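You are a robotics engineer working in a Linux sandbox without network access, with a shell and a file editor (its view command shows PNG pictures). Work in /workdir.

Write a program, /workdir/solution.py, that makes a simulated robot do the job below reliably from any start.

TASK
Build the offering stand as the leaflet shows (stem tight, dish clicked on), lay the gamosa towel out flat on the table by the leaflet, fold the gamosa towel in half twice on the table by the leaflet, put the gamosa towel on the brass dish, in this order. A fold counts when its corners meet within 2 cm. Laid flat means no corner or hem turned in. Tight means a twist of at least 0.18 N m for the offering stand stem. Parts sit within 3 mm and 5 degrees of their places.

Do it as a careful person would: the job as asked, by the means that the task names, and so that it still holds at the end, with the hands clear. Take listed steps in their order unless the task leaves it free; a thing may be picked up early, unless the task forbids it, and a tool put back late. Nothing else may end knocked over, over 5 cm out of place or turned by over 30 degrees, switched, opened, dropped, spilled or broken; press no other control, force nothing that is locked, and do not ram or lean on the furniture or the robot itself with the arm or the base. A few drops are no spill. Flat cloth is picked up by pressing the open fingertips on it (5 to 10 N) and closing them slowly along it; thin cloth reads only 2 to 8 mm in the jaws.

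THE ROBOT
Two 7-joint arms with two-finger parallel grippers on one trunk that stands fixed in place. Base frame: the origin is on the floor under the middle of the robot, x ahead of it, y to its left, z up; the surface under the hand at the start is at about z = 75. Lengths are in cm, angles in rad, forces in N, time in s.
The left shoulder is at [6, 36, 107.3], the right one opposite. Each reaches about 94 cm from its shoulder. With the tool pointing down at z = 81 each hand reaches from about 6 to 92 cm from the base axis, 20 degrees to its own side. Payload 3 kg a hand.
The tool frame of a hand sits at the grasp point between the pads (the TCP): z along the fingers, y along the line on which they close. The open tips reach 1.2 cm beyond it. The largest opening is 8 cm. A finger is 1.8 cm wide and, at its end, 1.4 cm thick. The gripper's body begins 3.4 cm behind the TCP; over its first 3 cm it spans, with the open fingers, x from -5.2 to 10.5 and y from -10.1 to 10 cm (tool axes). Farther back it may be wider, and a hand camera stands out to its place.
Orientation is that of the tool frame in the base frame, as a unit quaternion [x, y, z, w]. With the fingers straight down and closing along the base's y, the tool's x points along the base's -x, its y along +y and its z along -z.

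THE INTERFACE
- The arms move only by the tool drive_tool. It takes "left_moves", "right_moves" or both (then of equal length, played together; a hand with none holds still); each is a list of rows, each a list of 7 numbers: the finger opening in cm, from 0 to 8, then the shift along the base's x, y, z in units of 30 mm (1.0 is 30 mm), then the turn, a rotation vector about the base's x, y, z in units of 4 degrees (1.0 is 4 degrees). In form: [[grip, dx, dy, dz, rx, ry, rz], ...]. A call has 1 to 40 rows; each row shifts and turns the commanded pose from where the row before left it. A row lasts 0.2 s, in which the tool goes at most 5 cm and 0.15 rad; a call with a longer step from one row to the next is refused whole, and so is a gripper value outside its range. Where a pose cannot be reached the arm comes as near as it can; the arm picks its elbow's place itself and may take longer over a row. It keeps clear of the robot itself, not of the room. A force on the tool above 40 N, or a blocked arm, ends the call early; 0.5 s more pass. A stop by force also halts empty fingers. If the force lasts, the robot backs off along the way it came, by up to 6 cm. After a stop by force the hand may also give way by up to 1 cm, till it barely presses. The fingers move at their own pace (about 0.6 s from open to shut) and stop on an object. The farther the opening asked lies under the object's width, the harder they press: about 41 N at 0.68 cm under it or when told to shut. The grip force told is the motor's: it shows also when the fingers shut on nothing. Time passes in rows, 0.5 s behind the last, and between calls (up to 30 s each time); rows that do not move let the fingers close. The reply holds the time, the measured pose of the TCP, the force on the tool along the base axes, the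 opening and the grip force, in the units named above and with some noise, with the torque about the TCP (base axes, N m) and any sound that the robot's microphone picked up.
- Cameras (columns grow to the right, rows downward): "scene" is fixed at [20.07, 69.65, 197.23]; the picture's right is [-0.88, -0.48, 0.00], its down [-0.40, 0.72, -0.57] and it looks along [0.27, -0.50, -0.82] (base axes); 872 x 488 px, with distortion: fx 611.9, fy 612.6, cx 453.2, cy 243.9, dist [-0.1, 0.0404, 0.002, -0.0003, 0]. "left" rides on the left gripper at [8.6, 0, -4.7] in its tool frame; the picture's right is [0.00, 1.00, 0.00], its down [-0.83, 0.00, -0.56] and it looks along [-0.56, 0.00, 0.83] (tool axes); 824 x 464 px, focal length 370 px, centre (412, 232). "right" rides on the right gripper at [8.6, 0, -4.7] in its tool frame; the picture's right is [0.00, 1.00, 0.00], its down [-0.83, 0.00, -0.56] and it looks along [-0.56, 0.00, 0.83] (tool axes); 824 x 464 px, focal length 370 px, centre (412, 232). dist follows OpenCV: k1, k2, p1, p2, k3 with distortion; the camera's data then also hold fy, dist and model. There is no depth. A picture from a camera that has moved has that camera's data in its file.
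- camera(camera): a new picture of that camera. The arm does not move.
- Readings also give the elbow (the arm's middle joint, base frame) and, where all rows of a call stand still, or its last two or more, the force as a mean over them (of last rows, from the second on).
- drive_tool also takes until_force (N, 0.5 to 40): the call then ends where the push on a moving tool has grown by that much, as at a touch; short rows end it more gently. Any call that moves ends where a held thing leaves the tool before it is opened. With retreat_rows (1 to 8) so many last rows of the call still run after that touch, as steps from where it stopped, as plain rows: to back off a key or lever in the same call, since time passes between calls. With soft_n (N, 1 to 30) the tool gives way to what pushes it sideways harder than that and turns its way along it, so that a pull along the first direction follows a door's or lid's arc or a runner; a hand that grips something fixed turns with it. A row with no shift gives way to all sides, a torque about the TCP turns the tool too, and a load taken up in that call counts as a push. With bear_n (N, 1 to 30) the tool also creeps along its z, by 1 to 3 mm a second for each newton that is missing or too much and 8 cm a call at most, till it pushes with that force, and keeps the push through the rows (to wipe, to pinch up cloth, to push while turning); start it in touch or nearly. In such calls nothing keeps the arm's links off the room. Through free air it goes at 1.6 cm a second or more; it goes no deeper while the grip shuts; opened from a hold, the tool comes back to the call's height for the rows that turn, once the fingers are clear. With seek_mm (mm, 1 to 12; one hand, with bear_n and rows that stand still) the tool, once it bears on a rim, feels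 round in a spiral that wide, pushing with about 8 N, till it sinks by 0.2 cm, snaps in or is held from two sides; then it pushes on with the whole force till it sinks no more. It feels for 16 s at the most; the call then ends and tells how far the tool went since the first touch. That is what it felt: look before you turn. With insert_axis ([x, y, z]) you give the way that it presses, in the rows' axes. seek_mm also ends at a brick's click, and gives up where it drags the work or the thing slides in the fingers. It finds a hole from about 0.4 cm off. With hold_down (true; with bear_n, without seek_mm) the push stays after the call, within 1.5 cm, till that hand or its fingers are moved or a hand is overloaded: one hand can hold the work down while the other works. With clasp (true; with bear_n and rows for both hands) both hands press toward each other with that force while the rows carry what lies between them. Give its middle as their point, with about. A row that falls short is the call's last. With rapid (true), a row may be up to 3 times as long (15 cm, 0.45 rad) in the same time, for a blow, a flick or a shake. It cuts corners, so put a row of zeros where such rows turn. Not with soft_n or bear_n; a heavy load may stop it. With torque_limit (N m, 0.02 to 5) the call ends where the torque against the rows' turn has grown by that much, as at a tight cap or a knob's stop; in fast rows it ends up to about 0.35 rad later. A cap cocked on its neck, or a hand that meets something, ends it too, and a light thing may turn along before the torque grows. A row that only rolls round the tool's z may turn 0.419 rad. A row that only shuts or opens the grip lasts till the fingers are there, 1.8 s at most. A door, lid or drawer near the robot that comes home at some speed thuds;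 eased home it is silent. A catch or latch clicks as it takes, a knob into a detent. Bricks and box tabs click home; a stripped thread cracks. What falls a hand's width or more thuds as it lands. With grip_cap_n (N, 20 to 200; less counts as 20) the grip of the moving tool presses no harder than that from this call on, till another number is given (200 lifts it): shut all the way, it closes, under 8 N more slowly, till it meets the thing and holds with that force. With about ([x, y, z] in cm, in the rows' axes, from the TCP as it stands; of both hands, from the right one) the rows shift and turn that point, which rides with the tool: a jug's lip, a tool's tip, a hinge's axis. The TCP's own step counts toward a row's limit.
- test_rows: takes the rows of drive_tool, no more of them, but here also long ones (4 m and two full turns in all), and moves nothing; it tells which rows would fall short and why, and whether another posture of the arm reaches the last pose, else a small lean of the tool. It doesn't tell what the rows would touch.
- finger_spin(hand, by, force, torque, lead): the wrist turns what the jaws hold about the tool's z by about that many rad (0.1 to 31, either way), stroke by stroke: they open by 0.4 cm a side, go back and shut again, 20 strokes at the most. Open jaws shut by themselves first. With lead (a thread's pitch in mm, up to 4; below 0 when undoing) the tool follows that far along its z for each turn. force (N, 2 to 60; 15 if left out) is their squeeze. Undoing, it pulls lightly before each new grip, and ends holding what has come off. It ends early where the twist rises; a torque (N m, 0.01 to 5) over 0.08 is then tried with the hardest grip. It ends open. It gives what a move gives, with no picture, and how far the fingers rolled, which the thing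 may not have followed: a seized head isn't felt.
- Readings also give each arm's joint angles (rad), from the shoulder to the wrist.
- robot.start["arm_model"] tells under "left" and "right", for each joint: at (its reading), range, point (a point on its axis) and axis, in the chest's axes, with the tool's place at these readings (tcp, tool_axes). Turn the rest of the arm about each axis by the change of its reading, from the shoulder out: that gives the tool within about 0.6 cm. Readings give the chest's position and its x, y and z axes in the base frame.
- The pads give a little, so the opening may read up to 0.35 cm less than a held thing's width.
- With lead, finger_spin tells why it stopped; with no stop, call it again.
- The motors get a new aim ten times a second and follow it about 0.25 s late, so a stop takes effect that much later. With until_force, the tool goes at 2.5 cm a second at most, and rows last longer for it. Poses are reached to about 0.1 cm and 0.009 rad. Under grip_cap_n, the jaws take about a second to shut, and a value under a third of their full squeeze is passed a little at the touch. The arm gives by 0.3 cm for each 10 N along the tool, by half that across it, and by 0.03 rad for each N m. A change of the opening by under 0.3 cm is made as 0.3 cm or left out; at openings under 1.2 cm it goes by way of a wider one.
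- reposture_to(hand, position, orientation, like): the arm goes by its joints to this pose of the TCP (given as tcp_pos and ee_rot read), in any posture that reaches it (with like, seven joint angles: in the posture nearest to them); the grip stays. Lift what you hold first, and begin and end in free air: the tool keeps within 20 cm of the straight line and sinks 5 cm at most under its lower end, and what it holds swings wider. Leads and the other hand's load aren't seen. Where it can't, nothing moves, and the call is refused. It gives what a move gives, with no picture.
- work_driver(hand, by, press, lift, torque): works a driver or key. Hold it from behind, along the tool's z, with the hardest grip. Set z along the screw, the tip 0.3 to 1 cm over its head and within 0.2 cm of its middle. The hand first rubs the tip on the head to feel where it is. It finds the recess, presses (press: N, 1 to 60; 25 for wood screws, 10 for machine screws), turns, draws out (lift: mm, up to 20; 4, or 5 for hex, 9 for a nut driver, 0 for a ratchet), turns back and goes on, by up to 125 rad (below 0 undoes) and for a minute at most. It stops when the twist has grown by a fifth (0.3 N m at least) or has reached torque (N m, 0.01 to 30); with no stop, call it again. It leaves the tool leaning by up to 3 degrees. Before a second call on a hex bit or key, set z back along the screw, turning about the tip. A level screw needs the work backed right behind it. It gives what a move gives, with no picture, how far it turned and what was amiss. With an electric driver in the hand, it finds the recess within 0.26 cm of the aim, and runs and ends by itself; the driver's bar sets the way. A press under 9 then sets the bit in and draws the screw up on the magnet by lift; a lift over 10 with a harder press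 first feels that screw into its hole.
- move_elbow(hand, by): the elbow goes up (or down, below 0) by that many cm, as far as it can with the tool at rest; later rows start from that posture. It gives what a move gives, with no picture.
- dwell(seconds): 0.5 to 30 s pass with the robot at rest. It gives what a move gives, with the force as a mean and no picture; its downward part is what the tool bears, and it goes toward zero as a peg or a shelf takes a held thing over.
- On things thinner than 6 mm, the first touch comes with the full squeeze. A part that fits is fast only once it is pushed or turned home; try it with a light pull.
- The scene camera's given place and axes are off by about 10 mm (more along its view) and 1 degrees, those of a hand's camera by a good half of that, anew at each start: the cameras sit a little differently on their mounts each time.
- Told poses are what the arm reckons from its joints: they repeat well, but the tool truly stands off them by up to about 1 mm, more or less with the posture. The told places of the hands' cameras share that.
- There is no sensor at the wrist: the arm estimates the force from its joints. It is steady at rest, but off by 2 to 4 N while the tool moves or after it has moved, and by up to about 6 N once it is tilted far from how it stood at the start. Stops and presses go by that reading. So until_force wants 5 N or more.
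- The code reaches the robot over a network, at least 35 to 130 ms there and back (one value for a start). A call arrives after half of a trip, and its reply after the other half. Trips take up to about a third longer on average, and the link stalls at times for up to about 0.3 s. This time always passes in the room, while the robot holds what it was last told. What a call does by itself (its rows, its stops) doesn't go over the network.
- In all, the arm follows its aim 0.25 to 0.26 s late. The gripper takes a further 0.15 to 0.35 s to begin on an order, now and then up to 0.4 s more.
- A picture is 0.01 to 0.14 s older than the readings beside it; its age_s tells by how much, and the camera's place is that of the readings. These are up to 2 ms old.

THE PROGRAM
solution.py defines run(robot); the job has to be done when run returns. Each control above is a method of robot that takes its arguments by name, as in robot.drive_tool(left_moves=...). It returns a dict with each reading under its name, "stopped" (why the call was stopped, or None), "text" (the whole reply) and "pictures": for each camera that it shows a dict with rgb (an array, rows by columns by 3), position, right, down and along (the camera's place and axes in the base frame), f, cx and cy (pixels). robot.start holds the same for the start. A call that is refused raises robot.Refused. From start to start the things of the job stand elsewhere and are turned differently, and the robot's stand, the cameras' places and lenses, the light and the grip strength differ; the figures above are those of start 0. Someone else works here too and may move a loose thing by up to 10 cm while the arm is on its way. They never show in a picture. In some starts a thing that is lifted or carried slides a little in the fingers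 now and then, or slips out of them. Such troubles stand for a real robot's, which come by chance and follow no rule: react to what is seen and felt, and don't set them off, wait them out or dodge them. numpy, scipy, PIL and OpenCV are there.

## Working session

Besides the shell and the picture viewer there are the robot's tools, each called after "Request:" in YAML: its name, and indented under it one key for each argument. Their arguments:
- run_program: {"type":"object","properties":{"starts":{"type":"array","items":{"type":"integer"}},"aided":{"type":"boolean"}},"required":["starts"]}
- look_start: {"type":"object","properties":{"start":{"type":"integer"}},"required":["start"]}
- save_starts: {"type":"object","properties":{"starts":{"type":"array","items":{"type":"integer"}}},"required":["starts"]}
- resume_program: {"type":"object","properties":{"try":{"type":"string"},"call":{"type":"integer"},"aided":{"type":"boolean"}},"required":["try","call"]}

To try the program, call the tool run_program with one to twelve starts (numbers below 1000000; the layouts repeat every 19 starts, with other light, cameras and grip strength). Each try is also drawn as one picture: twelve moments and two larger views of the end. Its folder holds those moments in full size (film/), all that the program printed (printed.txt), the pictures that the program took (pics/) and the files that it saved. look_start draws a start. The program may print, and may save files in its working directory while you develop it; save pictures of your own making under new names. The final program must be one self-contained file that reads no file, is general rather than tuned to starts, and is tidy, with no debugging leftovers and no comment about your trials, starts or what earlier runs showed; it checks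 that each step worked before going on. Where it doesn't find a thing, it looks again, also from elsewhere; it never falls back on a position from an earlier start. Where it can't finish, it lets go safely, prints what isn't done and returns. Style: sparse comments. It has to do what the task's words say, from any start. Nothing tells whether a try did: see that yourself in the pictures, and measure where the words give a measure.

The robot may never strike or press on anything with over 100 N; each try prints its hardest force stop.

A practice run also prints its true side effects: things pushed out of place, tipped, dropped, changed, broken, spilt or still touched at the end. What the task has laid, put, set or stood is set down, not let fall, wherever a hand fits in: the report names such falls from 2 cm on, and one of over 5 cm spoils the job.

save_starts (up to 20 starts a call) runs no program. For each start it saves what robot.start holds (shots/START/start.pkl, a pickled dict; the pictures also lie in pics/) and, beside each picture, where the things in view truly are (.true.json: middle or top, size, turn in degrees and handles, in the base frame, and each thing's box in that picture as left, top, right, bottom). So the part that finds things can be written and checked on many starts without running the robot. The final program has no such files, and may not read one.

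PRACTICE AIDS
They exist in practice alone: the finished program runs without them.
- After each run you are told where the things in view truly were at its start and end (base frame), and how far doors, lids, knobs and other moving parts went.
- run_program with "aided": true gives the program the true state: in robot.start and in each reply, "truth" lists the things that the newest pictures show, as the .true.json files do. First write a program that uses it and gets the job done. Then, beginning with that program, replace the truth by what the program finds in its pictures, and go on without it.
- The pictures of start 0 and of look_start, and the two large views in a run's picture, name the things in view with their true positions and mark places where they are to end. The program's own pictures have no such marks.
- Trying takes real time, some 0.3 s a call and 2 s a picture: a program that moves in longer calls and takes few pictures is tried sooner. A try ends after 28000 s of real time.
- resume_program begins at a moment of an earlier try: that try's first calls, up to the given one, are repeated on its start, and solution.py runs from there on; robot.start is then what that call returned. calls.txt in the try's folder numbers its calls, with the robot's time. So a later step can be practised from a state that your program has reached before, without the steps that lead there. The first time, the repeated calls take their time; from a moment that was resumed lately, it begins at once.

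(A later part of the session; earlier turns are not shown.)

```bash
cd /workdir/dev; ls src; wc -l src/*.py; cat build.sh; cat src/g_towel.py
```

```text
a_motion.py
b_view.py
c_survey.py
d_parts.py
e_stand.py
f_cloth.py
g_towel.py
h_run.py
  349 src/a_motion.py
  160 src/b_view.py
   34 src/c_survey.py
  115 src/d_parts.py
  412 src/e_stand.py
  214 src/f_cloth.py
  610 src/g_towel.py
   16 src/h_run.py
 1910 total
#!/bin/bash
# build.sh [dev files...] : solution.py = src/[a-p]_*.py + dev files
cd /workdir/dev; cat src/[a-p]_*.py > ../solution.py; for f in "$@"; do echo >> ../solution.py; cat $f >> ../solution.py; done; python3 -m py_compile ../solution.py && wc -l ../solution.py


def gaze(hand, place, height, yaw=0.0):
    """A picture of a place on the table from above, or from as far out as the arm reaches."""
    for back in range(0, 40, 3):
        pose = viewpoint(at(place - back * heading(yaw), TABLE + height), yaw, rad(10) + math.atan2(back, height))
        if hand.stretch(pose) < 68:
            break
    hand.grip = 8
    hand.move(*hand.way_to(pose, 0))
    return hand.look()


class Towel:
    """Lays the towel flat with a long hem toward the robot, folds it twice and puts it on the dish."""
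    LENGTH, WIDTH = 41.2, 26.3
    DOUBLED, PACKET = np.array([20.6, 26.3]), np.array([20.6, 13.2])
    FLAP, SLANT, SHY = 4.1, rad(44), rad(14)
    PATIENCE = 1500

    def __init__(self, rig, dish):
        self.rig, self.dish = rig, dish
        rig.dish = dish
        self.left, self.right = rig.hands
        self.middle = np.array([max(16.5, self.left.shoulder[0] + 42), min(17, self.right.shoulder[1] + 74)])
        self.tolerance, self.latest = 0, None

    def go(self, hand, *way, **options):
        return hand.move(*(hand.reaching(pose) for pose in way), **options)

    def together(self, pairs, **options):
        """Moves both hands through pairs of poses, raised where a leaning gripper would graze the table."""
        ways = {hand: [] for hand in self.rig.hands}
        for pair in pairs:
            points = np.vstack([hand_points(pose, 0) for pose in pair.values()])
            lowest = points[points[:, 0] > -1, 2].min()
            for hand, pose in pair.items():
                ways[hand].append(pose.moved(UP * max(TABLE + 0.4 - lowest, 0)))
        self.rig.move(ways, **options)
        self.holding(*ways)

    def carry(self, middles, span, **options):
        """Moves the hands side by side along a way of their middle, their cameras turned outward."""
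        self.together([{hand: hand.reaching(Pose(middle + [0, hand.side * span / 2, 0], -hand.side * rad(45)), 70, least=23)
                        for hand in self.rig.hands} for middle in np.array(middles)], **options)

    def in_line(self, middle, apart, splay=rad(10)):
        """Poses for the right hand and the left one beyond it, leaning so as to keep the wrists apart."""
        out = unit(apart)
        far = self.left.reaching(Pose(middle + at(apart, 0) / 2, angle_of(out), (0, -splay)), 70, out)
        near = self.right.reaching(Pose(middle - at(apart, 0) / 2, far.yaw, (far.lean @ out + rad(18)) * out + (0, splay / 2)), 70.5)
        return {self.right: near, self.left: far}

    @staticmethod
    def holds(hand):
        return hand.grip == 0 and hand.gap > 0.08

    def holding(self, *hands):
        if min(hand.gap for hand in hands) < 0.08:
            raise Trouble('the cloth is not in the fingers')

    def pinch(self, poses, force=7):
        """Presses open fingertips on the cloth under their poses and closes them along it; tells whether that held."""
        for hand, pose in poses.items():
            hand.grip = 4.4
            hand.move(pose, step=2.5)
            hand.settle(pose)
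            hand.touch(-6 * UP, force=6, step=0.4)
            hand.grip = 0
        with suppress(Bump):
            self.rig.drive({hand: [[grip] + [0.0] * 6 for grip in (4.4, 4.4, 4.4, 4.4, 3.3, 2.3, 1.3, 0.0, 0.0)] for hand in poses}, bear_n=force)
        with suppress(Trouble):
            self.rig.move({hand: [hand.pose.moved(2.5 * UP)] for hand in poses}, step=1)
        return all(hand.gap > 0.13 for hand in poses)

    def clear(self, pose):
        """Whether a hand on the table under a pose stays clear of the leaflet and the dish."""
        points = hand_points(pose.level(TABLE + TIP), 5)
        return ((points[:, 0] < LEAFLET - 1 + 0.3 * (points[:, 2] - TABLE)).all()
                and min(self.rig.headroom(pose.level(z), 5) for z in range(76, 92, 3)) > 1.2)

    def fits(self, hand, pose):
        """Whether a hand can pinch the cloth under a pose."""
        return (pose.pos[0] > 2.5 and abs(pose.pos[1]) < HALF_WIDTH - 2.5 and 20 < hand.stretch(pose.level(TABLE + TIP)) < 71
                and norm(pose.lean) < rad(32) and self.clear(pose))

    def square_on(self, hand, spot, yaw):
        """A pose with both fingertips on the table at a spot; any lean for the reach is across their line."""
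        return hand.reaching(Pose(at(spot, TABLE + TIP), yaw), 70.5, heading(yaw) * np.sign(math.cos(yaw - hand.bearing(spot))))

    def over(self, hand, corner, inset=3.5, height=6):
        spot = corner.tip + inset * corner.inward
        easy = hand.easy_yaw(spot)
        return self.square_on(hand, spot, easy + np.clip(wrap(angle_of(corner.inward) - easy), -rad(158), rad(158))).level(TABLE + height)

    def pinch_corner(self, hand, corner):
        """Takes a corner after a close look, and returns it as that showed it."""
        for inset, force in ((3.5, 7), (3.7, 8), (4.0, 7), (4.4, 9)):
            hand.grip, above = 8, self.over(hand, corner, inset, 16)
            self.go(hand, *([above.moved([0, 5 * hand.side, 8])] if hand.pos[2] > 97 else [hand.pose.level(max(hand.pos[2], 84))]), above)
            if corner.score:
                corner = Sheet(hand.look(), corner.tip - 12, corner.tip + 12).again(corner)
            if corner.curled:
                hand.grip = 3
                hand.move(self.over(hand, corner, 5.6), self.over(hand, corner, 5.6, 2.1), self.over(hand, corner, inset - 0.5, 2.1), step=1)
            if self.pinch({hand: self.over(hand, corner, inset, 2.1 if corner.curled else 5)}, force):
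                return corner
            if not corner.score and inset > 3.5:
                break
        raise Trouble('the corner was not caught')

    def trail(self, yaw, *way):
        """Lets the towel hang from the left hand and draws it out along the table, through places given as y and z."""
        left, x = self.left, min(15, self.left.shoulder[0] + 59)
        self.go(left, left.pose.level(max(left.pos[2], 104)), Pose((x, 6, 124), yaw), Pose((x, -3, 124), yaw), step=3)
        self.rig.call('dwell', seconds=1)
        self.go(left, *(Pose((x, y, z), yaw) for y, z in ((2, 117), *way)), step=2)
        self.holding(left)

    def turn_out(self, sheet):
        """Lifts the trailing end and lays it away from the robot, which brings the side of the long hem on top."""
        left, right = self.left.pos, self.right
        away = np.linalg.norm(sheet.cloth - left[:2], axis=1)
        off = abs(away - away.max() + 3.5)
        end = sheet.cloth[off < off.min() + 0.5].mean(0)
        poses = [self.square_on(right, end, yaw) for yaw in np.linspace(angle_of(left[:2] - end), right.bearing(end), 5)]
        if not self.pinch({right: min(poses, key=lambda pose: max(norm(pose.lean), rad(15))).level(TABLE + 6)}):
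            return
        start = Pose(left + unit(np.array([9, end[1], 101]) - left) * (norm(right.pos - left) - 2), rad(90))
        self.go(right, start, step=2.5)
        if right.touch(unit(start.pos - left) * (42.5 - norm(start.pos - left)), force=6, step=0.4):
            right.move(right.pose.moved(unit(left - right.pos)))
        span = norm(right.pos - left)
        self.holding(*self.rig.hands)
        self.go(right, *(Pose((x, left[1] - math.sqrt(span ** 2 - (x - left[0]) ** 2 - (z - left[2]) ** 2), z), rad(90))
                         for x, z in ((7, 98), (14, 91), (21, 84), (26, 79.5))), step=1.5)
        right.open(7)
        right.move(right.pose.level(96))

    def second_corner(self, yaw):
        """Takes the corner at the other end of the long hem that the left hand holds."""
        self.trail(yaw, (21, 103), (max(39, self.dish[1] + 69), 95))
        for turns_left in (2, 1, 0):
            sheet = Sheet(gaze(self.right, np.array([16, 13]), 34, rad(70)))
            for corner in sheet.corners() + sheet.curled_corners(self.left.pos[:2], -1):
                toward = self.left.pos - at(corner.tip, TABLE)
                if corner.side < 0 and 26 < norm(toward) < 37 and corner.hem @ unit(toward[:2]) > 0.7:
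                    return self.pinch_corner(self.right, corner)
            if turns_left:
                self.turn_out(sheet)
        tips = sheet.side_tip(self.left.pos)
        if not tips:
            raise Trouble('no second corner showed')
        return self.pinch_corner(self.right, tips[0])

    def tauten(self, most):
        """Draws the hands apart in small steps till the cloth between them is just taut."""
        left, right = self.left, self.right
        apart, pulls = unit(left.pos - right.pos), []
        while norm(left.pos - right.pos) < most and not (pulls and pulls[-1] > pulls[0] + 4.5):
            step = {hand: self.rig.row(0, hand.pose, hand.pose.moved(hand.side * 0.25 * apart)) for hand in self.rig.hands}
            self.rig.drive({hand: [row] for hand, row in step.items()})
            pulls.append((right.force - left.force) @ apart / 2)
            self.holding(left, right)
        return norm(left.pos - right.pos)

    def let_go(self, grip=7.0):
        """Opens both hands at once, in the air, so that the pleats spring flat."""
        for hand in self.rig.hands:
            hand.grip = grip
        self.rig.drive({hand: [[grip] + [0.0] * 6] * 2 for hand in self.rig.hands})

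    def withdraw(self):
        self.rig.move({hand: [hand.reaching(hand.pose.moved([0, hand.side * aside, 0]).level(z), 71)
                              for aside, z in ((0, 86), (1, 97), (6 - 3 * hand.side, 104))] for hand in self.rig.hands})
        self.right.park()

    def drag(self, strokes, grip, turn=0.0):
        """Presses fingertips on the cloth and draws it along; each hand has a start and an end on the table."""
        def approach():
            return {hand: [hand.reaching(pose, 70.5) for pose in hand.way_to(first.level(TABLE + 3.5), max(hand.pos[2], 83))]
                    for hand, (first, _) in ways.items()}

        ways = {}
        for hand, (start, end) in strokes.items():
            poses = [self.square_on(hand, spot, hand.bearing(end) + part * turn) for spot, part in ((start, -0.5), (end, 0.5))]
            lean = max(norm(pose.lean) for pose in poses)
            ways[hand] = [Pose(pose.pos, pose.yaw, lean * heading(pose.yaw)) for pose in poses]
            hand.grip = grip
        if not self.rig.can(approach()):
            for hand, (start, _) in strokes.items():
                hand.straighten(start + [0, 8 * hand.side])
        self.rig.move(approach())
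        for hand in ways:
            hand.touch(-4 * UP, force=6, step=0.4)
        self.rig.move({hand: [last.level(hand.pos[2])] for hand, (_, last) in ways.items()}, step=0.6, turn=0.04, bear_n=7)

    def lay(self, sure):
        """Lays the towel down till the held hem is past the table's edge, where its pleats fall open, and slides it back.

        A towel that may be held amiss could slide off there, and is let go on the table. Tells whether the hem's length was right.
        """
        hands, y = self.rig.hands, self.middle[1] + 1
        far = next((x for x in np.arange(34.5, 24, -1.5)
                    if all(norm(hand.reaching(Pose((x, y + 19 * hand.side, 103), 0), 70).lean) < rad(46) for hand in hands)), 24)
        self.carry([(self.middle[0], y + 2, 106)], min(norm(self.left.pos - self.right.pos) - 2, 33), step=2.5)
        span = self.tauten(39.5) - 0.6
        fitting = 33 < span < 38.5
        sure = sure and fitting and max(hand.gap for hand in hands) < 0.45
        near = -4 if sure else 6
        self.carry([(far, y, 102.2)], span, step=2)
        self.rig.call('dwell', seconds=1)
        self.carry([(far + part * (near - far), y, z) for part, z in ((0.3, 98.3), (0.86, 80.5), (1, 78.5))], span, step=1.5)
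        self.let_go()
        if sure:
            starts = np.array([[15.5, y + 16], [12.5, y - 14]])
            self.drag({hand: (start, start + [self.middle[0] - 4.5, 0.3 * hand.side]) for hand, start in zip(hands, starts)}, 4.4)
        self.withdraw()
        return fitting

    def smooth(self, tips):
        """Presses the two near corners flat and draws the hem between them straight."""
        along = unit(tips[0] - tips[1])
        pull = (self.LENGTH - norm(tips[0] - tips[1])) / 2 + 0.5
        spots = {hand: tip - 2.3 * (left_of(along) + hand.side * along) for hand, tip in zip(self.rig.hands, tips)}
        self.drag({hand: (spot, spot + hand.side * pull * along) for hand, spot in spots.items()}, 0)
        self.withdraw()

    def unbend(self, corner):
        """Sweeps a dog-ear outward with a fingertip and presses it flat."""
        options = [(hand, hand.reaching(Pose(at(corner.tip, TABLE + 3), hand.easy_yaw(corner.tip) + rad(turn))))
                   for hand in self.rig.hands for turn in (0, 30, -30, 60, -60, 90, -90)]
        hand, pose = min(options, key=lambda option: norm(option[1].lean) + 2 * (not self.clear(option[1])))
        inner, outer, press = (pose.moved(at(inset * corner.inward - TIP * pose.rot[:2, 2], 0)) for inset in (5.5, -1, 1.6))
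        hand.grip = 0
        self.go(hand, *hand.way_to(inner, max(hand.pos[2], 83)))
        hand.touch(-4 * UP)
        z = hand.pos[2] + 0.45
        hand.move(inner.level(z), outer.level(z), outer, press, step=1)
        hand.touch(-4 * UP, force=8)
        hand.stay(4)
        hand.park()

    def untuck(self, tips):
        """Slides the towel's left end out over the table's edge, where a corner that is turned under falls open, and back."""
        hands, shift = self.rig.hands, np.array([0, HALF_WIDTH + 3.5 - tips[3][1]])
        starts = (tips[0] + tips[3]) / 2 - [0, 7], (tips[1] + tips[2]) / 2 + [-1, 6]
        self.drag({hand: (start, start + shift) for hand, start in zip(hands, starts)}, 4.4)
        self.rig.move({hand: [hand.pose.moved(at(-shift, 0))] for hand in hands}, step=0.6, bear_n=7)
        self.withdraw()

    def drop_off(self, *hands):
        """Sets down what the hands hold, away from the table's edges."""
        middle = np.mean([hand.pos for hand in hands], 0)
        shift = at(np.clip(middle[:2], (12, 4), (22, 32)), 80) - middle
        self.rig.move({hand: [hand.reaching(Pose(hand.pos + shift * [1, 1, down], hand.pose.yaw)) for down in (0.5, 1)] for hand in hands}, step=2)
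        self.let_go()

    def take_anywhere(self, hand, sheet, level, usable):
        """Pinches the towel as far out as is usable."""
        spots = sheet.points[cv2.erode(sheet.mask.astype(np.uint8), disc(5)) > 0][::30]
        poses = [Pose(at(spot, level + 8), hand.easy_yaw(spot) + rad(45) * hand.side) for spot in spots]
< truncated lines 284-362 >
...oll(inner, -1, 0), 40)).min() > 0.5):
                return quad
        return []

    def spread(self):
        """Looks at the towel and mends or lays it till it lies flat; returns the map of it and its corners."""
        mended, relaid = 0, False
        for attempt in range(20):
            if self.rig.state['clock'] > self.PATIENCE:
                break
            try:
                sheet = Sheet(gaze(self.left, self.middle - [1, 0], 48), (-4, -14))
                corners = sheet.corners()
                quad = self.flat_corners(sheet, corners, mended < 2)
                tips = [corner.tip for corner in quad]
                miss = self.LENGTH - norm(tips[0] - tips[1]) if quad else math.inf
                ears = [corner for corner, margin in zip(quad, (0.64, 0.64, 0.42, 0.42))
                        if sheet.bluntness(corner) > corner.score - margin + 0.12 * mended]
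                if miss < (1.2 if mended else 0.5) and not ears:
                    return sheet, tips
                mended = mended + 1 if quad and mended < 2 else 0
                if not mended:
                    afresh, relaid = relaid, False
                    relaid = self.unfurl(sheet, corners, attempt, afresh)
                    continue
                for corner in ears:
                    self.untuck(tips) if corner is quad[3] and mended == 1 else self.unbend(corner)
                if miss >= 0.5:
                    self.smooth(tips)
            except Trouble as trouble:
                print(f'Could not lay the towel flat: {trouble}.')
                self.recover()
        raise Stuck('lay the towel flat')

    def recover(self):
        holders = [hand for hand in self.rig.hands if self.holds(hand)]
        self.retire(*(hand for hand in self.rig.hands if hand not in holders))
        with suppress(Trouble):
            if self.right in holders and norm(self.right.pos[:2] - self.dish) < 14:
                self.go(self.right, Pose(at(self.dish, DISH_FLOOR + 4), self.right.pose.yaw), step=2)
            elif holders == [self.left] and self.left.pos[2] > TABLE + 6:
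                self.scatter(0)
            elif holders and max(hand.pos[2] for hand in holders) > TABLE + 6:
                self.drop_off(*holders)
        self.let_go()
        self.retire(*holders)

    def retire(self, *hands):
        """Takes empty hands up and apart, out from under the table's edge first, and parks them."""
        for hand in hands:
            hand.grip, pose = 6, hand.pose
            if pose.pos[2] < 100:
                with suppress(Trouble):
                    back = pose.moved([-3 * (pose.pos[0] < 1), 0, 0])
                    hand.move(back, back.moved([0, 3 * hand.side, 0]).level(max(pose.pos[2] + 3, 85)), step=2)
        for hand in hands:
            with suppress(Trouble):
                hand.park()

    def check(self, tips, what):
        miss = max(norm(a - b) for a, b in itertools.combinations(tips, 2))
        if miss > self.tolerance:
            raise Trouble(f'the corners {what} are {miss:.1f} cm apart')

    def fold_across(self, sheet, tips):
        """Lifts the towel by the middles of its long hems, so that the halves hang together, and drags it down again.

        The drag ends low over the table, which draws the upper layer level with the lower one.
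        """
        left, right = self.rig.hands
        across = unit(tips[2] + tips[3] - tips[0] - tips[1])
        near, far = sheet.hem_middle(tips[:2], across), sheet.hem_middle(tips[2:], -across)
        along = unit(tips[0] - tips[1])
        middle = (near + far) / 2 - 0.3 * along
        poses = self.in_line(at(middle, TABLE + 4), far - near - 5.6 * across - (0.18 + 0.36 * (far - near) @ along) * along, 0)
        left.straighten(poses[left].pos[:2] + [0, 18], 110)
        self.go(left, poses[left].moved([0, 18, 0]).level(108))
        left.flare()
        right.bias += at(near - Sheet(gaze(right, near - [0, 4], 34)).hem_middle(tips[:2], across), 0)
        self.go(right, poses[right].moved([0, -15, 0]).level(105))
        self.rig.move({hand: [hand.reaching(pose.moved([0, 8 * hand.side, 3]))] for hand, pose in poses.items()})
        if not self.pinch(poses):
            raise Trouble('the middle of the towel was not caught')
        apart = (left.pos - right.pos)[:2]
        x, square = self.middle[0], np.array([norm(apart), 0])
        self.together([self.in_line(at(middle, 98), apart), self.in_line((x, -5, 98), square)], step=1.2)
        self.rig.call('dwell', seconds=1)
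        self.together([self.in_line((x, y, z), square) for y, z in
                       ((-4, 95.5), (3, 92), (11, 86), (18.5, 81), (22, 77.2), (24, 76.8), (22.5, 79.5))], step=1.2)
        self.let_go(4)
        self.withdraw()
        return Corner.facing((x - self.WIDTH / 2, 4), 0)

    def pair(self, sheet, hem, end):
        """Checks a corner of the first fold and tells how far the lower layer shows; if hidden, it is as much shorter as the top one is longer."""
        outer, top = sheet.stack(hem, end)
        hidden = 2 * max((sheet.edge(top + 3 * end, hem) - outer) @ hem - 20.5, 0) * ((top - outer) @ hem < 0.5)
        self.check([top, outer + hidden * hem], 'of the first fold')
        return np.array([hem, end]) @ (top - outer)

    def folded(self, hand, corner, size, level=TABLE):
        """The top corner of the folded towel where it is expected, and the picture's map of it."""
        middle = corner.middle(size)
        sheet = Sheet(gaze(hand, middle - [2, 3], level - TABLE + 17 + 0.7 * size[1]), middle - 19, middle + 19, level + 0.3)
        self.latest = sheet.top_corner(corner.end)
        return self.latest, sheet

    def draw_out(self, corner, size, press, angle, goal):
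        """Draws the folded towel round, pressing at a spot, till its corners stand out over the table's edge."""
        for _ in range(3):
            turn = angle - angle_of(corner.end)
            target = Corner.facing(goal, angle)
            self.drag({self.left: (corner.spot(press), target.spot(press))}, 8, turn)
            self.left.move(self.left.pose.moved(6 * UP))
            corner, sheet = self.folded(self.left, target, size)
            if abs(corner.tip[0] - goal[0]) < 0.6 and abs(angle - angle_of(corner.end)) < rad(12):
                return corner, sheet
        raise Trouble('the towel did not slide to the edge')

    def clamp_way(self, spot, pointing):
        under = Pose(at(spot, TABLE - 0.3), pointing + rad(90), heading(pointing) * self.SLANT)
        back = under.moved(at(-3.2 * heading(pointing), 0))
        return under.moved([5, -6, 24]), back.moved(8 * UP), back, under, under.moved(3 * UP)

    def free_pointing(self, y):
        """The first direction in which the right hand can point at the table's edge without meeting the robot's body."""
        for pointing in map(rad, (-30, -44, -58)):
            if self.right.can(*self.clamp_way(np.array([-1.8, y]), pointing)):
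                break
        return pointing

    def clamp(self, corner, inset, pointing, least):
        """Takes overhanging corners by their faces: the lower finger comes under them and lifts them against the upper one."""
        hand, inward = self.right, corner.spot(inset) - corner.tip
        room = 1.87 * math.cos(pointing) - 0.9 * abs(math.sin(pointing)) - 0.8 - corner.tip[0]
        way = self.clamp_way(corner.tip + inward * min(room / inward[0], 1), pointing)
        hand.grip = 7.5
        hand.move(*way[:2])
        hand.move(*way[2:], step=0.8)
        hand.open(0)
        hand.stay(2)
        if hand.gap < least:
            raise Trouble('not all layers are in the fingers')

    def scoop(self, edge, inward):
        """Takes a hem with the left hand: the inner finger pins it while the outer one comes in from the bare table."""
        def pose(gap):
            return Pose(at(edge + inward * (self.FLAP - gap / 2), TABLE + 3), angle_of(inward) - math.pi / 2,
                        inward * (0.01 + 0.15 / (max(gap, 1.3) + 1.4)) - self.SHY * left_of(inward))

        hand, gaps = self.left, (*np.linspace(self.FLAP + 0.4, 1.3, 4).tolist(), 0.0)
        hand.grip, start = gaps[0], pose(gaps[0])
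        self.go(hand, start.moved([0, 6, 12]), start.moved(3 * UP))
        hand.settle(start)
        hand.touch(-3 * UP)
        for before, gap in zip(gaps, gaps[1:]):
            half = self.rig.row(gap, pose(before), pose(before).toward(pose(gap), 0.5))
            with suppress(Trouble):
                self.rig.drive({hand: [half] * 2 + [[gap] + [0.0] * 6] * (1 if gap else 3)}, bear_n=8)
        hand.grip = 0
        hand.move(hand.pose.moved(2 * UP), step=1)
        self.holding(hand)

    def retry(self, step, corner, size):
        """Tries a step on the folded towel again as long as that still lies folded."""
        for _ in range(2):
            try:
                return step(corner)
            except Trouble as trouble:
                print(f'Could not take the folded towel: {trouble}.')
                self.recover()
                corner, _ = self.folded(self.left, self.latest, size)
        return step(corner)

    def take_hem(self, corner):
        """Takes the near hem of the doubled towel, the right hand at its corners and the left one at the crease."""
        def take(corner):
            corner, sheet = self.draw_out(corner, self.DOUBLED, (8, 16), pointing, goal)
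            edge = sheet.edge(corner.spot((17.9, 3)), -corner.end)
            self.go(self.left, Pose(at(edge + [0, 14], 100), rad(-90)))
            self.left.flare()
            self.clamp(corner, (2.4, 2.4), angle_of(corner.end), 0.17)
            self.scoop(edge, corner.end)
            return corner

        corner, sheet = self.folded(self.left, corner, self.DOUBLED)
        self.pair(sheet, corner.hem, -corner.end)
        beyond = self.pair(sheet, corner.hem, corner.end)
        pointing = self.free_pointing(corner.tip[1])
        goal = np.array([0.5 * Corner.facing((0, 0), pointing).spot(beyond)[0] - 3.35, corner.tip[1]])
        return self.retry(take, corner, self.DOUBLED)

    def slung(self, place, angle, slope, span, shy):
        hem, ahead, slope = heading(rad(angle)), heading(rad(angle - 90)), rad(slope)
        near = self.right.reaching(Pose(place, rad(angle), ahead * np.clip(slope, 0, self.SLANT)), 70)
        far = place + at(span * hem, 0) + 0.4 * at(ahead * math.sin(slope), -math.cos(slope))
        far = self.left.reaching(Pose(far, rad(angle - 180), -shy * hem), 70)
        return {hand: pose.moved(-TIP * pose.rot[:, 2]) for hand, pose in ((self.right, near), (self.left, far))}

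    def sling(self, stations, span, **options):
        """Moves the held hem through stations: the right fingertips' place, the heading of the hem and the slope of the cloth."""
        for extra in (0, 10, 20, 0):
            pairs = [self.slung(*station, span, self.SHY + rad(extra)) for station in stations]
            if self.rig.can({hand: [pair[hand] for pair in pairs] for hand in self.rig.hands}):
                break
        self.together(pairs, **options)

    def fold_along(self, corner):
        """Lifts the doubled towel by its near hem, drags the far half into its place and brings the hem back onto it.

        The far hem is drawn in over the table's edge, so that it cannot turn under.
        """
        left, right = self.rig.hands
        corner = self.take_hem(corner)
        y, angle = 3, math.degrees(angle_of(corner.hem))
        span = (left.pos + TIP * left.rot[:, 2] - right.pos)[:2] @ corner.hem
        self.sling([(at(right.pos[:2] + 4 * corner.end, 85), 0.8 * angle + 18, 22), ((4, y + 1, 96), 0.3 * angle + 63, 0), ((-2.2, y, 101), 90, 0)],
                   span, step=1.5, turn=0.1)
        self.rig.call('dwell', seconds=0.5)
        self.sling([((x, y, z), 90, slope) for x, z, slope in ((-2.2, 97.8, 0), (3, 97.2, 0), (9, 94, -15), (17, 87, -40), (23, 79.5, -70),
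                                                               (25.5, 76.4, -85), (28, 76.2, -90), (25.5, 80, -60), (19, 84, 0))], span, step=1.2)
        lower = Sheet(right.look(), (0.5, y - 12), (15, y + 9), TABLE + 0.25).stack(np.array([0, 1]), np.array([1, 0]))
        goal = np.mean(lower, 0) + [3.3, 2.2]
        self.sling([(at(goal + [4, 0], 81), 90, 55), (at(goal, 77.6), 90, 80)], span, step=1)
        left.open(7)
        self.go(left, left.pose.moved([0, 2, 8]))
        right.open(2)
        right.move(right.pose.moved([-4, 0, 1]), step=1)
        self.withdraw()
        left.straighten(goal + [4, 16], 106)
        corner, _ = self.folded(left, Corner.facing(lower[0], 0), self.PACKET)
        self.check([*lower, corner.tip], 'of the second fold')
        return corner

    def offer(self, corner):
        """Takes the packet by its corners, lets it hang with its middle under them and draws it over the rim onto the dish."""
        def take(corner):
            corner, _ = self.draw_out(corner, self.PACKET, self.PACKET / 2, rad(-62), np.array([-3.6, 6]))
            self.left.park()
            self.clamp(corner, (3.0, 2.8), pointing, 0.36)
            return corner

        hand, (x, y) = self.right, self.dish
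        pointing = self.free_pointing(6)
        corner = self.retry(take, corner, self.PACKET)
        start, yaw = hand.pose, rad(160)
        tilt = max(angle_of(corner.middle(self.PACKET) - start.pos[:2]) - pointing - rad(25), 0)
        self.go(hand, start.moved([2, 0, 7]), Pose((9, start.pos[1], 101), start.yaw, -tilt * heading(start.yaw)),
                Pose((x, y + 28, 113), yaw, -tilt * heading(yaw)), step=1.5, turn=0.1)
        self.holding(hand)
        self.go(hand, *(Pose((x, y + ahead, z), yaw - part * tilt, (part - 1) * tilt * heading(yaw) + rad(lean) * heading(yaw - part * tilt - math.pi / 2))
                        for ahead, z, part, lean in ((12, 110, 0, 0), (2, 103, 0.3, 10), (-6.7, 95, 1, 20))), step=1.2)
        self.holding(hand)
        ahead = heading(yaw - tilt - math.pi / 2)
        hand.open(4)
        hand.move(hand.pose.moved(at(-3 * ahead, 4)), hand.pose.level(106), step=1.5)
        corner, sheet = self.folded(hand, Corner.facing((x, y - 12), rad(35)), self.PACKET, DISH_FLOOR)
        self.check(sheet.stack(corner.hem, corner.end), 'on the dish')
        if norm(corner.middle(self.PACKET) - self.dish) > 6:
            raise Trouble('the packet is not in the middle of the dish')

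    def serve(self):
        """Folds are undone and made anew if their corners miss, with more patience at first than later."""
        for self.tolerance in (1.9, 1.9, 2.1, 2.4, 4.0):
            try:
                return self.offer(self.fold_along(self.fold_across(*self.spread())))
            except Trouble as trouble:
                print(f'Starting over with the towel: {trouble}.')
                self.recover()
        raise Stuck('fold the towel and put it on the dish')
```

```bash
cd /workdir/dev; sed -n 278,366p src/g_towel.py; cat src/h_run.py
```

```text
            raise Trouble('the towel was not found within reach')
        self.go(hand, hand.pose.level(hand.pos[2] + 22), Pose((15, 8, 112), 0), step=2)
        self.drop_off(hand)
        hand.park()

    def shuffle(self, sheet, corners, attempt):
        """Draws the towel out anew, so that other corners may show."""
        if corners and attempt % 5:
            self.pinch_corner(self.left, corners[0])
        elif not self.take_anywhere(self.left, sheet, TABLE, lambda pose: self.fits(self.left, pose)):
            return self.fetch()
        self.scatter(attempt)

    def scatter(self, attempt):
        self.trail(rad((0, -90, -180)[attempt % 3]), (21, 100), (37, 79.5))
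        self.let_go()

    def unfurl(self, sheet, corners, attempt, afresh):
        """Takes the two corners of a long hem and lays the towel out by them; tells whether other corners should be next."""
        known = (corners or sheet.corners(0.4)[:1]) + sheet.hem_corners((-1, 0) if afresh else (1, 0))
        known += [tip for tip in sheet.outer_tip() if all(norm(tip.tip - corner.tip) > 4 for corner in known)]
        lefts, rights = ([corner for corner in known if corner.side == hand.side and self.fits(hand, self.over(hand, corner))] for hand in self.rig.hands)
        pairs = [(a, b) for a in lefts for b in rights if 28 < a.tip[1] - b.tip[1] < 44 and not afresh
                 and min(a.hem @ unit(b.tip - a.tip), b.hem @ unit(a.tip - b.tip)) > 0.8]
        if pairs:
            for hand, corner in zip(self.rig.hands, pairs[0]):
                self.pinch_corner(hand, corner)
            self.lay(True)
            return True
        if lefts:
            first = self.pinch_corner(self.left, max(lefts, key=lambda corner: corner.tip[0]) if afresh else lefts[0])
            for yaw in np.roll([0, 30, -30], -attempt)[:2 * (self.left.gap < 0.53)]:
                try:
                    second = self.second_corner(rad(yaw))
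                    return not self.lay(min(first.score, second.score) > 0)
                except Trouble as trouble:
                    if not self.holds(self.left):
                        raise
                    print(f'Could not take a second corner: {trouble}.')
                    self.retire(self.right)
            self.scatter(attempt)
        else:
            self.shuffle(sheet, [corner for corner in known if self.fits(self.left, self.over(self.left, corner))], attempt)
        return False

    def flat_corners(self, sheet, corners, guess):
        """The four corners from near left round to far left, if the towel lies flat with a long hem toward the robot.

        With guess, one corner that does not show is placed by the other three.
        """
        quad = [next((corner for corner in corners if norm(corner.tip - sheet.tip(direction)) < 1.5), None)
                for direction in ((-1, 1), (-1, -1), (1, -1), (1, 1))]
        guess = guess and quad.count(None) == 1
        if guess:
            index = quad.index(None)
            before, opposite, after = (quad[index - back] for back in (1, 2, 3))
            quad[index] = Corner(before.tip + after.tip - opposite.tip, -opposite.hem, -opposite.end, score=0.0)
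        if all(quad):
            tips = np.array([corner.tip for corner in quad])
            inner = tips + [(2 if corner.score else 4.5) * corner.inward for corner in quad]
            sides = np.roll(tips, -1, 0) - tips
            misses = abs(np.linalg.norm(sides, axis=1) - [self.LENGTH, self.WIDTH] * 2)
            if ((misses < [3.5, 1.5, 3.5 if guess else 1.5, 1.5]).all() and abs(sides[0, 0]) < 6
                    and sheet.amount(sheet.mask, np.linspace(inner, np.roll(inner, -1, 0), 40)).min() > 0.5):
                return quad
        return []

    def spread(self):
        """Looks at the towel and mends or lays it till it lies flat; returns the map of it and its corners."""
        mended, relaid = 0, False
        for attempt in range(20):
            if self.rig.state['clock'] > self.PATIENCE:
                break
            try:
                sheet = Sheet(gaze(self.left, self.middle - [1, 0], 48), (-4, -14))
                corners = sheet.corners()
                quad = self.flat_corners(sheet, corners, mended < 2)
                tips = [corner.tip for corner in quad]
                miss = self.LENGTH - norm(tips[0] - tips[1]) if quad else math.inf
                ears = [corner for corner, margin in zip(quad, (0.64, 0.64, 0.42, 0.42))
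                        if sheet.bluntness(corner) > corner.score - margin + 0.12 * mended]
                if miss < (1.2 if mended else 0.5) and not ears:
                    return sheet, tips
                mended = mended + 1 if quad and mended < 2 else 0
                if not mended:
                    afresh, relaid = relaid, False
                    relaid = self.unfurl(sheet, corners, attempt, afresh)
                    continue
                for corner in ears:


def run(robot):
    rig = Rig(robot)
    try:
        views = persist('find the table', lambda: survey(rig), lambda: [hand.park() for hand in rig.hands], 3)
        stand = Stand(rig)
        stand.build(views)
        rig.right.park()
        Towel(rig, stand.dish.place).serve()
    except (Stuck, Trouble) as step:
        print(f'Not done: {step}, and what follows it.')
    for hand in rig.hands:
        with suppress(Trouble):
            hand.open(8)
            hand.park()
```

```bash
cd /workdir/dev; cat src/a_motion.py
```

```text
"""Builds the offering stand, lays the gamosa flat, folds it twice and puts it on the dish.

After a first survey everything is reckoned in the table's frame: the origin lies under the middle
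of its near edge, x points to the leaflet, y to the left. Lengths are in cm.
"""
import itertools
import math
from contextlib import suppress
from math import radians as rad

import cv2
import numpy as np
from scipy.ndimage import binary_fill_holes
from scipy.optimize import least_squares, minimize
from scipy.spatial.transform import Rotation

TABLE = 75.0
HALF_WIDTH = 42.0
LEAFLET = 37.8
DISH_RADIUS, DISH_FLOOR = 16.3, 91.55
TIP = 1.23
CAMERA_AT = np.array([8.6, 0.0, -4.7])
CAMERA_LEAN = rad(34.2)
PAD_CORNER = np.array([0.9, 4.92, 0.92])
FINGER_ROW = 320
UP = np.array([0.0, 0.0, 1.0])
DOWN = np.diag([-1.0, 1.0, -1.0])


class Trouble(Exception):
    """A step did not work out and may be tried again."""


class Bump(Trouble):
    """The arm met more force than it allows."""


class Short(Trouble):
    """The arm could not reach a pose."""


class Stuck(Exception):
    """The job cannot go on."""


def norm(v):
    return float(np.linalg.norm(v))


def unit(v):
    return np.asarray(v, float) / max(norm(v), 1e-9)


def at(xy, z):
    xy = np.asarray(xy, float)[..., :2]
    return np.concatenate([xy, np.full_like(xy[..., :1], z)], -1)


def heading(angle):
    return np.stack([np.cos(angle), np.sin(angle)], -1)


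def around(count):
    return heading(np.arange(count) * math.tau / count)


def angle_of(v):
    return math.atan2(v[1], v[0])


def left_of(v):
    return np.array([-v[1], v[0]])


def wrap(angle, near=0.0):
    return near + (angle - near + math.pi) % math.tau - math.pi


def turned(vector):
    return Rotation.from_rotvec(vector).as_matrix()


def grid(low, high, step):
    return np.stack(np.meshgrid(*(np.arange(a, b + step / 2, step) for a, b in zip(low, high)), indexing='ij'), -1)


def ramp(value, low, high):
    return np.clip((value - low) / (high - low), 0, 1)


class Pose:
    """A TCP place, a yaw (from the camera toward the fingers) and a lean (the level vector, in rad, that the fingers point to)."""

    def __init__(self, pos, yaw, lean=(0.0, 0.0)):
        self.pos, self.yaw, self.lean = np.array(pos, float), float(yaw), np.array(lean, float)

    @classmethod
    def of(cls, pos, rot, near):
        lean = unit(rot[:2, 2]) * math.acos(np.clip(-rot[2, 2], -1, 1))
        rest = cls(pos, 0, lean).rot.T @ rot
        return cls(pos, wrap(-math.atan2(rest[1, 0], rest[0, 0]), near), lean)

    @property
    def rot(self):
        return turned([self.lean[1], -self.lean[0], 0]) @ turned(UP * self.yaw) @ DOWN

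    def to(self, pos):
        return Pose(pos, self.yaw, self.lean)

    def moved(self, shift):
        return self.to(self.pos + shift)

    def level(self, z):
        return self.to(at(self.pos, z))

    def distance(self, other):
        return norm(other.pos - self.pos) + 10 * (abs(other.yaw - self.yaw) + norm(other.lean - self.lean))

    def toward(self, other, part):
        return Pose(*(a + (b - a) * part for a, b in
                      ((self.pos, other.pos), (self.yaw, other.yaw), (self.lean, other.lean))))


def viewpoint(eye, yaw, tilt):
    """The pose that puts the hand camera at eye, looking tilt away from straight down toward yaw."""
    pose = Pose(eye, yaw, heading(yaw) * (tilt - CAMERA_LEAN))
    return pose.moved(-pose.rot @ CAMERA_AT)


def hand_points(pose, grip):
    """Points on the outside of the fingers, the gripper and its camera."""
    fingers = [(x, grip / 2 + y, z) for x in (-0.9, 0.9) for y, z in ((0, 1.2), (1.4, 1.2), (1.6, -1), (2.6, -3))]
    body = [(x, y, z) for x in (-3.2, 3.2) for y in (0, 5, 10) for z in (-3.4, -9)] + [(-5.2, 0, -5), (7, 2, -3.4), (10.5, 3, -3.4)]
    half = np.array(fingers + body)
    return pose.pos + np.vstack([half, half * [1, -1, 1]]) @ pose.rot.T


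class Hand:
    def __init__(self, rig, name):
        self.rig, self.name = rig, name
        self.side = 1 if name == 'left' else -1
        self.grip, self.yaw = 8.0, 0.0
        self.mount, self.balance, self.bias = np.zeros(6), np.ones(3), np.zeros(3)

    def reading(self, key):
        return self.rig.state[f'{self.name}_{key}']

    @property
    def pos(self):
        return self.rig.local(self.reading('tcp_pos')) + self.bias

    @property
    def rot(self):
        return self.rig.axes.T @ Rotation.from_quat(self.reading('ee_rot')).as_matrix()

    @property
    def pose(self):
        return Pose.of(self.pos, self.rot, self.yaw)

    @property
    def gap(self):
        return self.reading('finger_gap')

    @property
    def force(self):
        return self.rig.axes.T @ self.rig.state.get(f'{self.name}_mean force', self.reading('force'))

    @property
    def shoulder(self):
        return self.rig.local([6.0, 36.0 * self.side, 107.3])

    def bearing(self, pos):
        return angle_of(pos[:2] - self.shoulder[:2])

    def easy_yaw(self, pos):
        """The yaw at which the wrist is in the middle of its range."""
        return self.bearing(pos) - self.side * rad(45)

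    def stretch(self, pose):
        """How far the wrist is from the shoulder; the arm spans about 72."""
        axis = pose.rot[:, 2]
        offset = pose.pos - 20.7 * axis - self.shoulder
        return math.hypot(offset @ axis, norm(np.cross(offset, axis)) - 8.8)

    def reaching(self, pose, limit=68.0, out=None, least=0.0):
        """The pose, leant along the line from the shoulder or in a given direction as far as the reach needs."""
        out = (heading(self.bearing(pose.pos)) if out is None else out) * (1 if self.stretch(pose) > least else -1)
        for extra in np.radians(np.arange(0, 70, 2)):
            leant = Pose(pose.pos, pose.yaw, pose.lean + out * extra)
            if least < self.stretch(leant) < limit:
                break
        return leant

    def move(self, *way, **options):
        return self.rig.move({self: way}, **options)

    def can(self, *way):
        return self.rig.can({self: way})

    def way_to(self, pose, height):
        now = self.pose
        return now.level(max(now.pos[2], height)), pose.level(max(pose.pos[2], height)), pose

    def rise(self, z):
        """Goes up to z, giving up some of its lean and yaw where the arm needs that."""
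        now = self.pose
        if now.pos[2] > z - 0.5:
            return
        for ease, shift in itertools.product((0, 0.25, 0.6, 1), (0, 6, -6)):
            goal = now.toward(Pose(now.pos, self.easy_yaw(now.pos)), ease).to(at(now.pos[:2] + shift * heading(self.bearing(now.pos)), z))
            if self.can(goal):
                return self.move(goal, step=3)
        self.move(now.level(z))

    def straighten(self, place, z=104):
        """Lifts the hand and brings the arm to its usual posture over a place."""
        self.rise(z - 2)
        pose = Pose(at(place, z), self.easy_yaw(place))
        pose = self.reaching(pose.moved(at(heading(self.bearing(place)), 0) * max(40 - self.stretch(pose), 0)))
        self.rig.call('reposture_to', hand=self.name, position=(self.rig.origin + self.rig.axes @ pose.pos).tolist(),
                      orientation=Rotation.from_matrix(self.rig.axes @ pose.rot).as_quat().tolist(),
                      like=[0.1, 0.0, 0.1, 2.0, 0.0, 1.1, -0.8])
        self.yaw = pose.yaw

    def flare(self, drop=3):
        """Brings the elbow up and then outward, where it is clear of the other arm."""
        for by in (30, -drop):
            with suppress(Trouble):
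                self.rig.call('move_elbow', hand=self.name, by=by)

    def park(self):
        self.straighten(self.rig.local([42, 42 * self.side, 0]), 114)

    def settle(self, pose):
        for _ in range(3):
            self.move(pose, step=2)
            if norm(self.pos - pose.pos) < 0.06:
                break

    def touch(self, shift, force=5, step=0.3):
        """Moves until something is felt; tells whether it was."""
        with suppress(Bump):
            return bool(self.move(self.pose.moved(shift), step=step, until_force=force)['stopped'])
        return True

    def stay(self, rows=1, **options):
        return self.rig.drive({self: [[self.grip] + [0.0] * 6] * rows}, **options)

    def open(self, grip):
        self.grip = grip
        return self.stay()

    def look(self):
        picture = self.rig.call('camera', camera=self.name)['pictures'][self.name]
        return View(picture, self)


class Rig:
    def __init__(self, robot):
        self.robot, self.state = robot, robot.start
        self.origin, self.axes, self.dish = np.zeros(3), np.eye(3), None
        self.left, self.right = self.hands = Hand(self, 'left'), Hand(self, 'right')

    def local(self, point):
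        return (np.asarray(point, float) - self.origin) @ self.axes

    def adopt_frame(self, origin, yaw):
        self.origin, self.axes = at(origin, 0), turned(UP * yaw)
        for hand in self.hands:
            hand.yaw -= yaw

    def call(self, control, **arguments):
        try:
            reply = getattr(self.robot, control)(**arguments)
        except self.robot.Refused as refusal:
            raise Trouble(f'{control} was refused: {refusal}')
        if 'left_tcp_pos' in reply:
            self.state = reply
        return reply

    def row(self, grip, a, b):
        spin = Rotation.from_matrix(b.rot @ a.rot.T).as_rotvec(degrees=True)
        return [float(v) for v in (grip, *self.axes @ (b.pos - a.pos) / 3, *self.axes @ spin / 4)]

    def paths(self, ways, step, turn):
        paths = {hand: [hand.pose] for hand in ways}
        for goals in zip(*ways.values()):
            legs = [(path, path[-1], goal) for path, goal in zip(paths.values(), goals)]
            count = max(math.ceil(max(norm(b.pos - a.pos) / step, (abs(b.yaw - a.yaw) + norm(b.lean - a.lean)) / turn) - 0.01)
                        for _, a, b in legs)
            for path, a, b in legs:
                path += [a.toward(b, (i + 1) / count) for i in range(count)]
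        return {hand: path if len(path) > 1 else path * 2 for hand, path in paths.items()}

    def rows(self, paths):
        return {hand: [self.row(hand.grip, a, b) for a, b in zip(path, path[1:])] for hand, path in paths.items()}

    def can(self, ways):
        rows = self.rows(self.paths(ways, 25, 0.7))
        return not self.grazes(ways) and 'fall short' not in self.call('test_rows', **{f'{hand.name}_moves': rows[hand] for hand in rows})['text']

    def drive(self, rows, **options):
        reply = self.call('drive_tool', **{f'{hand.name}_moves': rows[hand] for hand in rows}, **options)
        stop = reply['stopped'] or ''
        if 'left the tool' in stop:
            raise Trouble('it slipped out of the fingers')
        if 'passed its limit' in stop or 'blocked' in stop:
            raise Bump('the arm met something')
        if 'out of reach' in reply['text']:
            raise Short('a pose was out of reach')
        return reply

    def headroom(self, pose, grip):
        """How far a hand in a pose stays from the finished stand's dish."""
        wrist = np.vstack([pose.pos + at(6 * around(8), -back) @ pose.rot.T for back in range(10, 26, 5)])
        points = np.vstack([hand_points(pose, grip), wrist])
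        radius, z = np.linalg.norm(points[:, :2] - self.dish, axis=1), points[:, 2]
        return np.max([radius - DISH_RADIUS, z - np.interp(radius, (14, 15.4), (DISH_FLOOR - 2, DISH_FLOOR + 2)), 89 - z], 0).min()

    def grazes(self, ways):
        for hand, path in self.paths(ways, 2.5, 0.14).items() if self.dish is not None else ():
            rooms = [self.headroom(pose, hand.grip) for pose in path]
            if min(rooms) < min(rooms[0] - 0.1, 0.4):
                return True
        return False

    def move(self, ways, step=4.0, turn=0.14, retries=3, **options):
        if self.grazes(ways):
            raise Trouble('the way would graze the dish')
        paths = self.paths(ways, step, turn)
        for first in range(0, max(map(len, paths.values())) - 1, 40):
            part = {hand: path[first:first + 41] for hand, path in paths.items()}
            for hand, path in part.items():
                hand.yaw = (min(pose.yaw for pose in path) + max(pose.yaw for pose in path)) / 2
            try:
                reply = self.drive(self.rows(part), **options)
            except Short:
                misses = sum(np.array([pose.distance(hand.pose) for pose in path]) for hand, path in paths.items())
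                if misses[-1] < 0.8:
                    return self.state
                if not retries:
                    raise
                for hand in self.hands:
                    hand.flare(12 if retries == 2 and hand in ways else 3)
                rest = min(first + misses[first:first + 41].argmin() + 1, len(misses) - 1)
                return self.move({hand: path[rest:] for hand, path in paths.items()}, step, turn, retries - 1, **options)
            if reply['stopped']:
                break
        return reply
```

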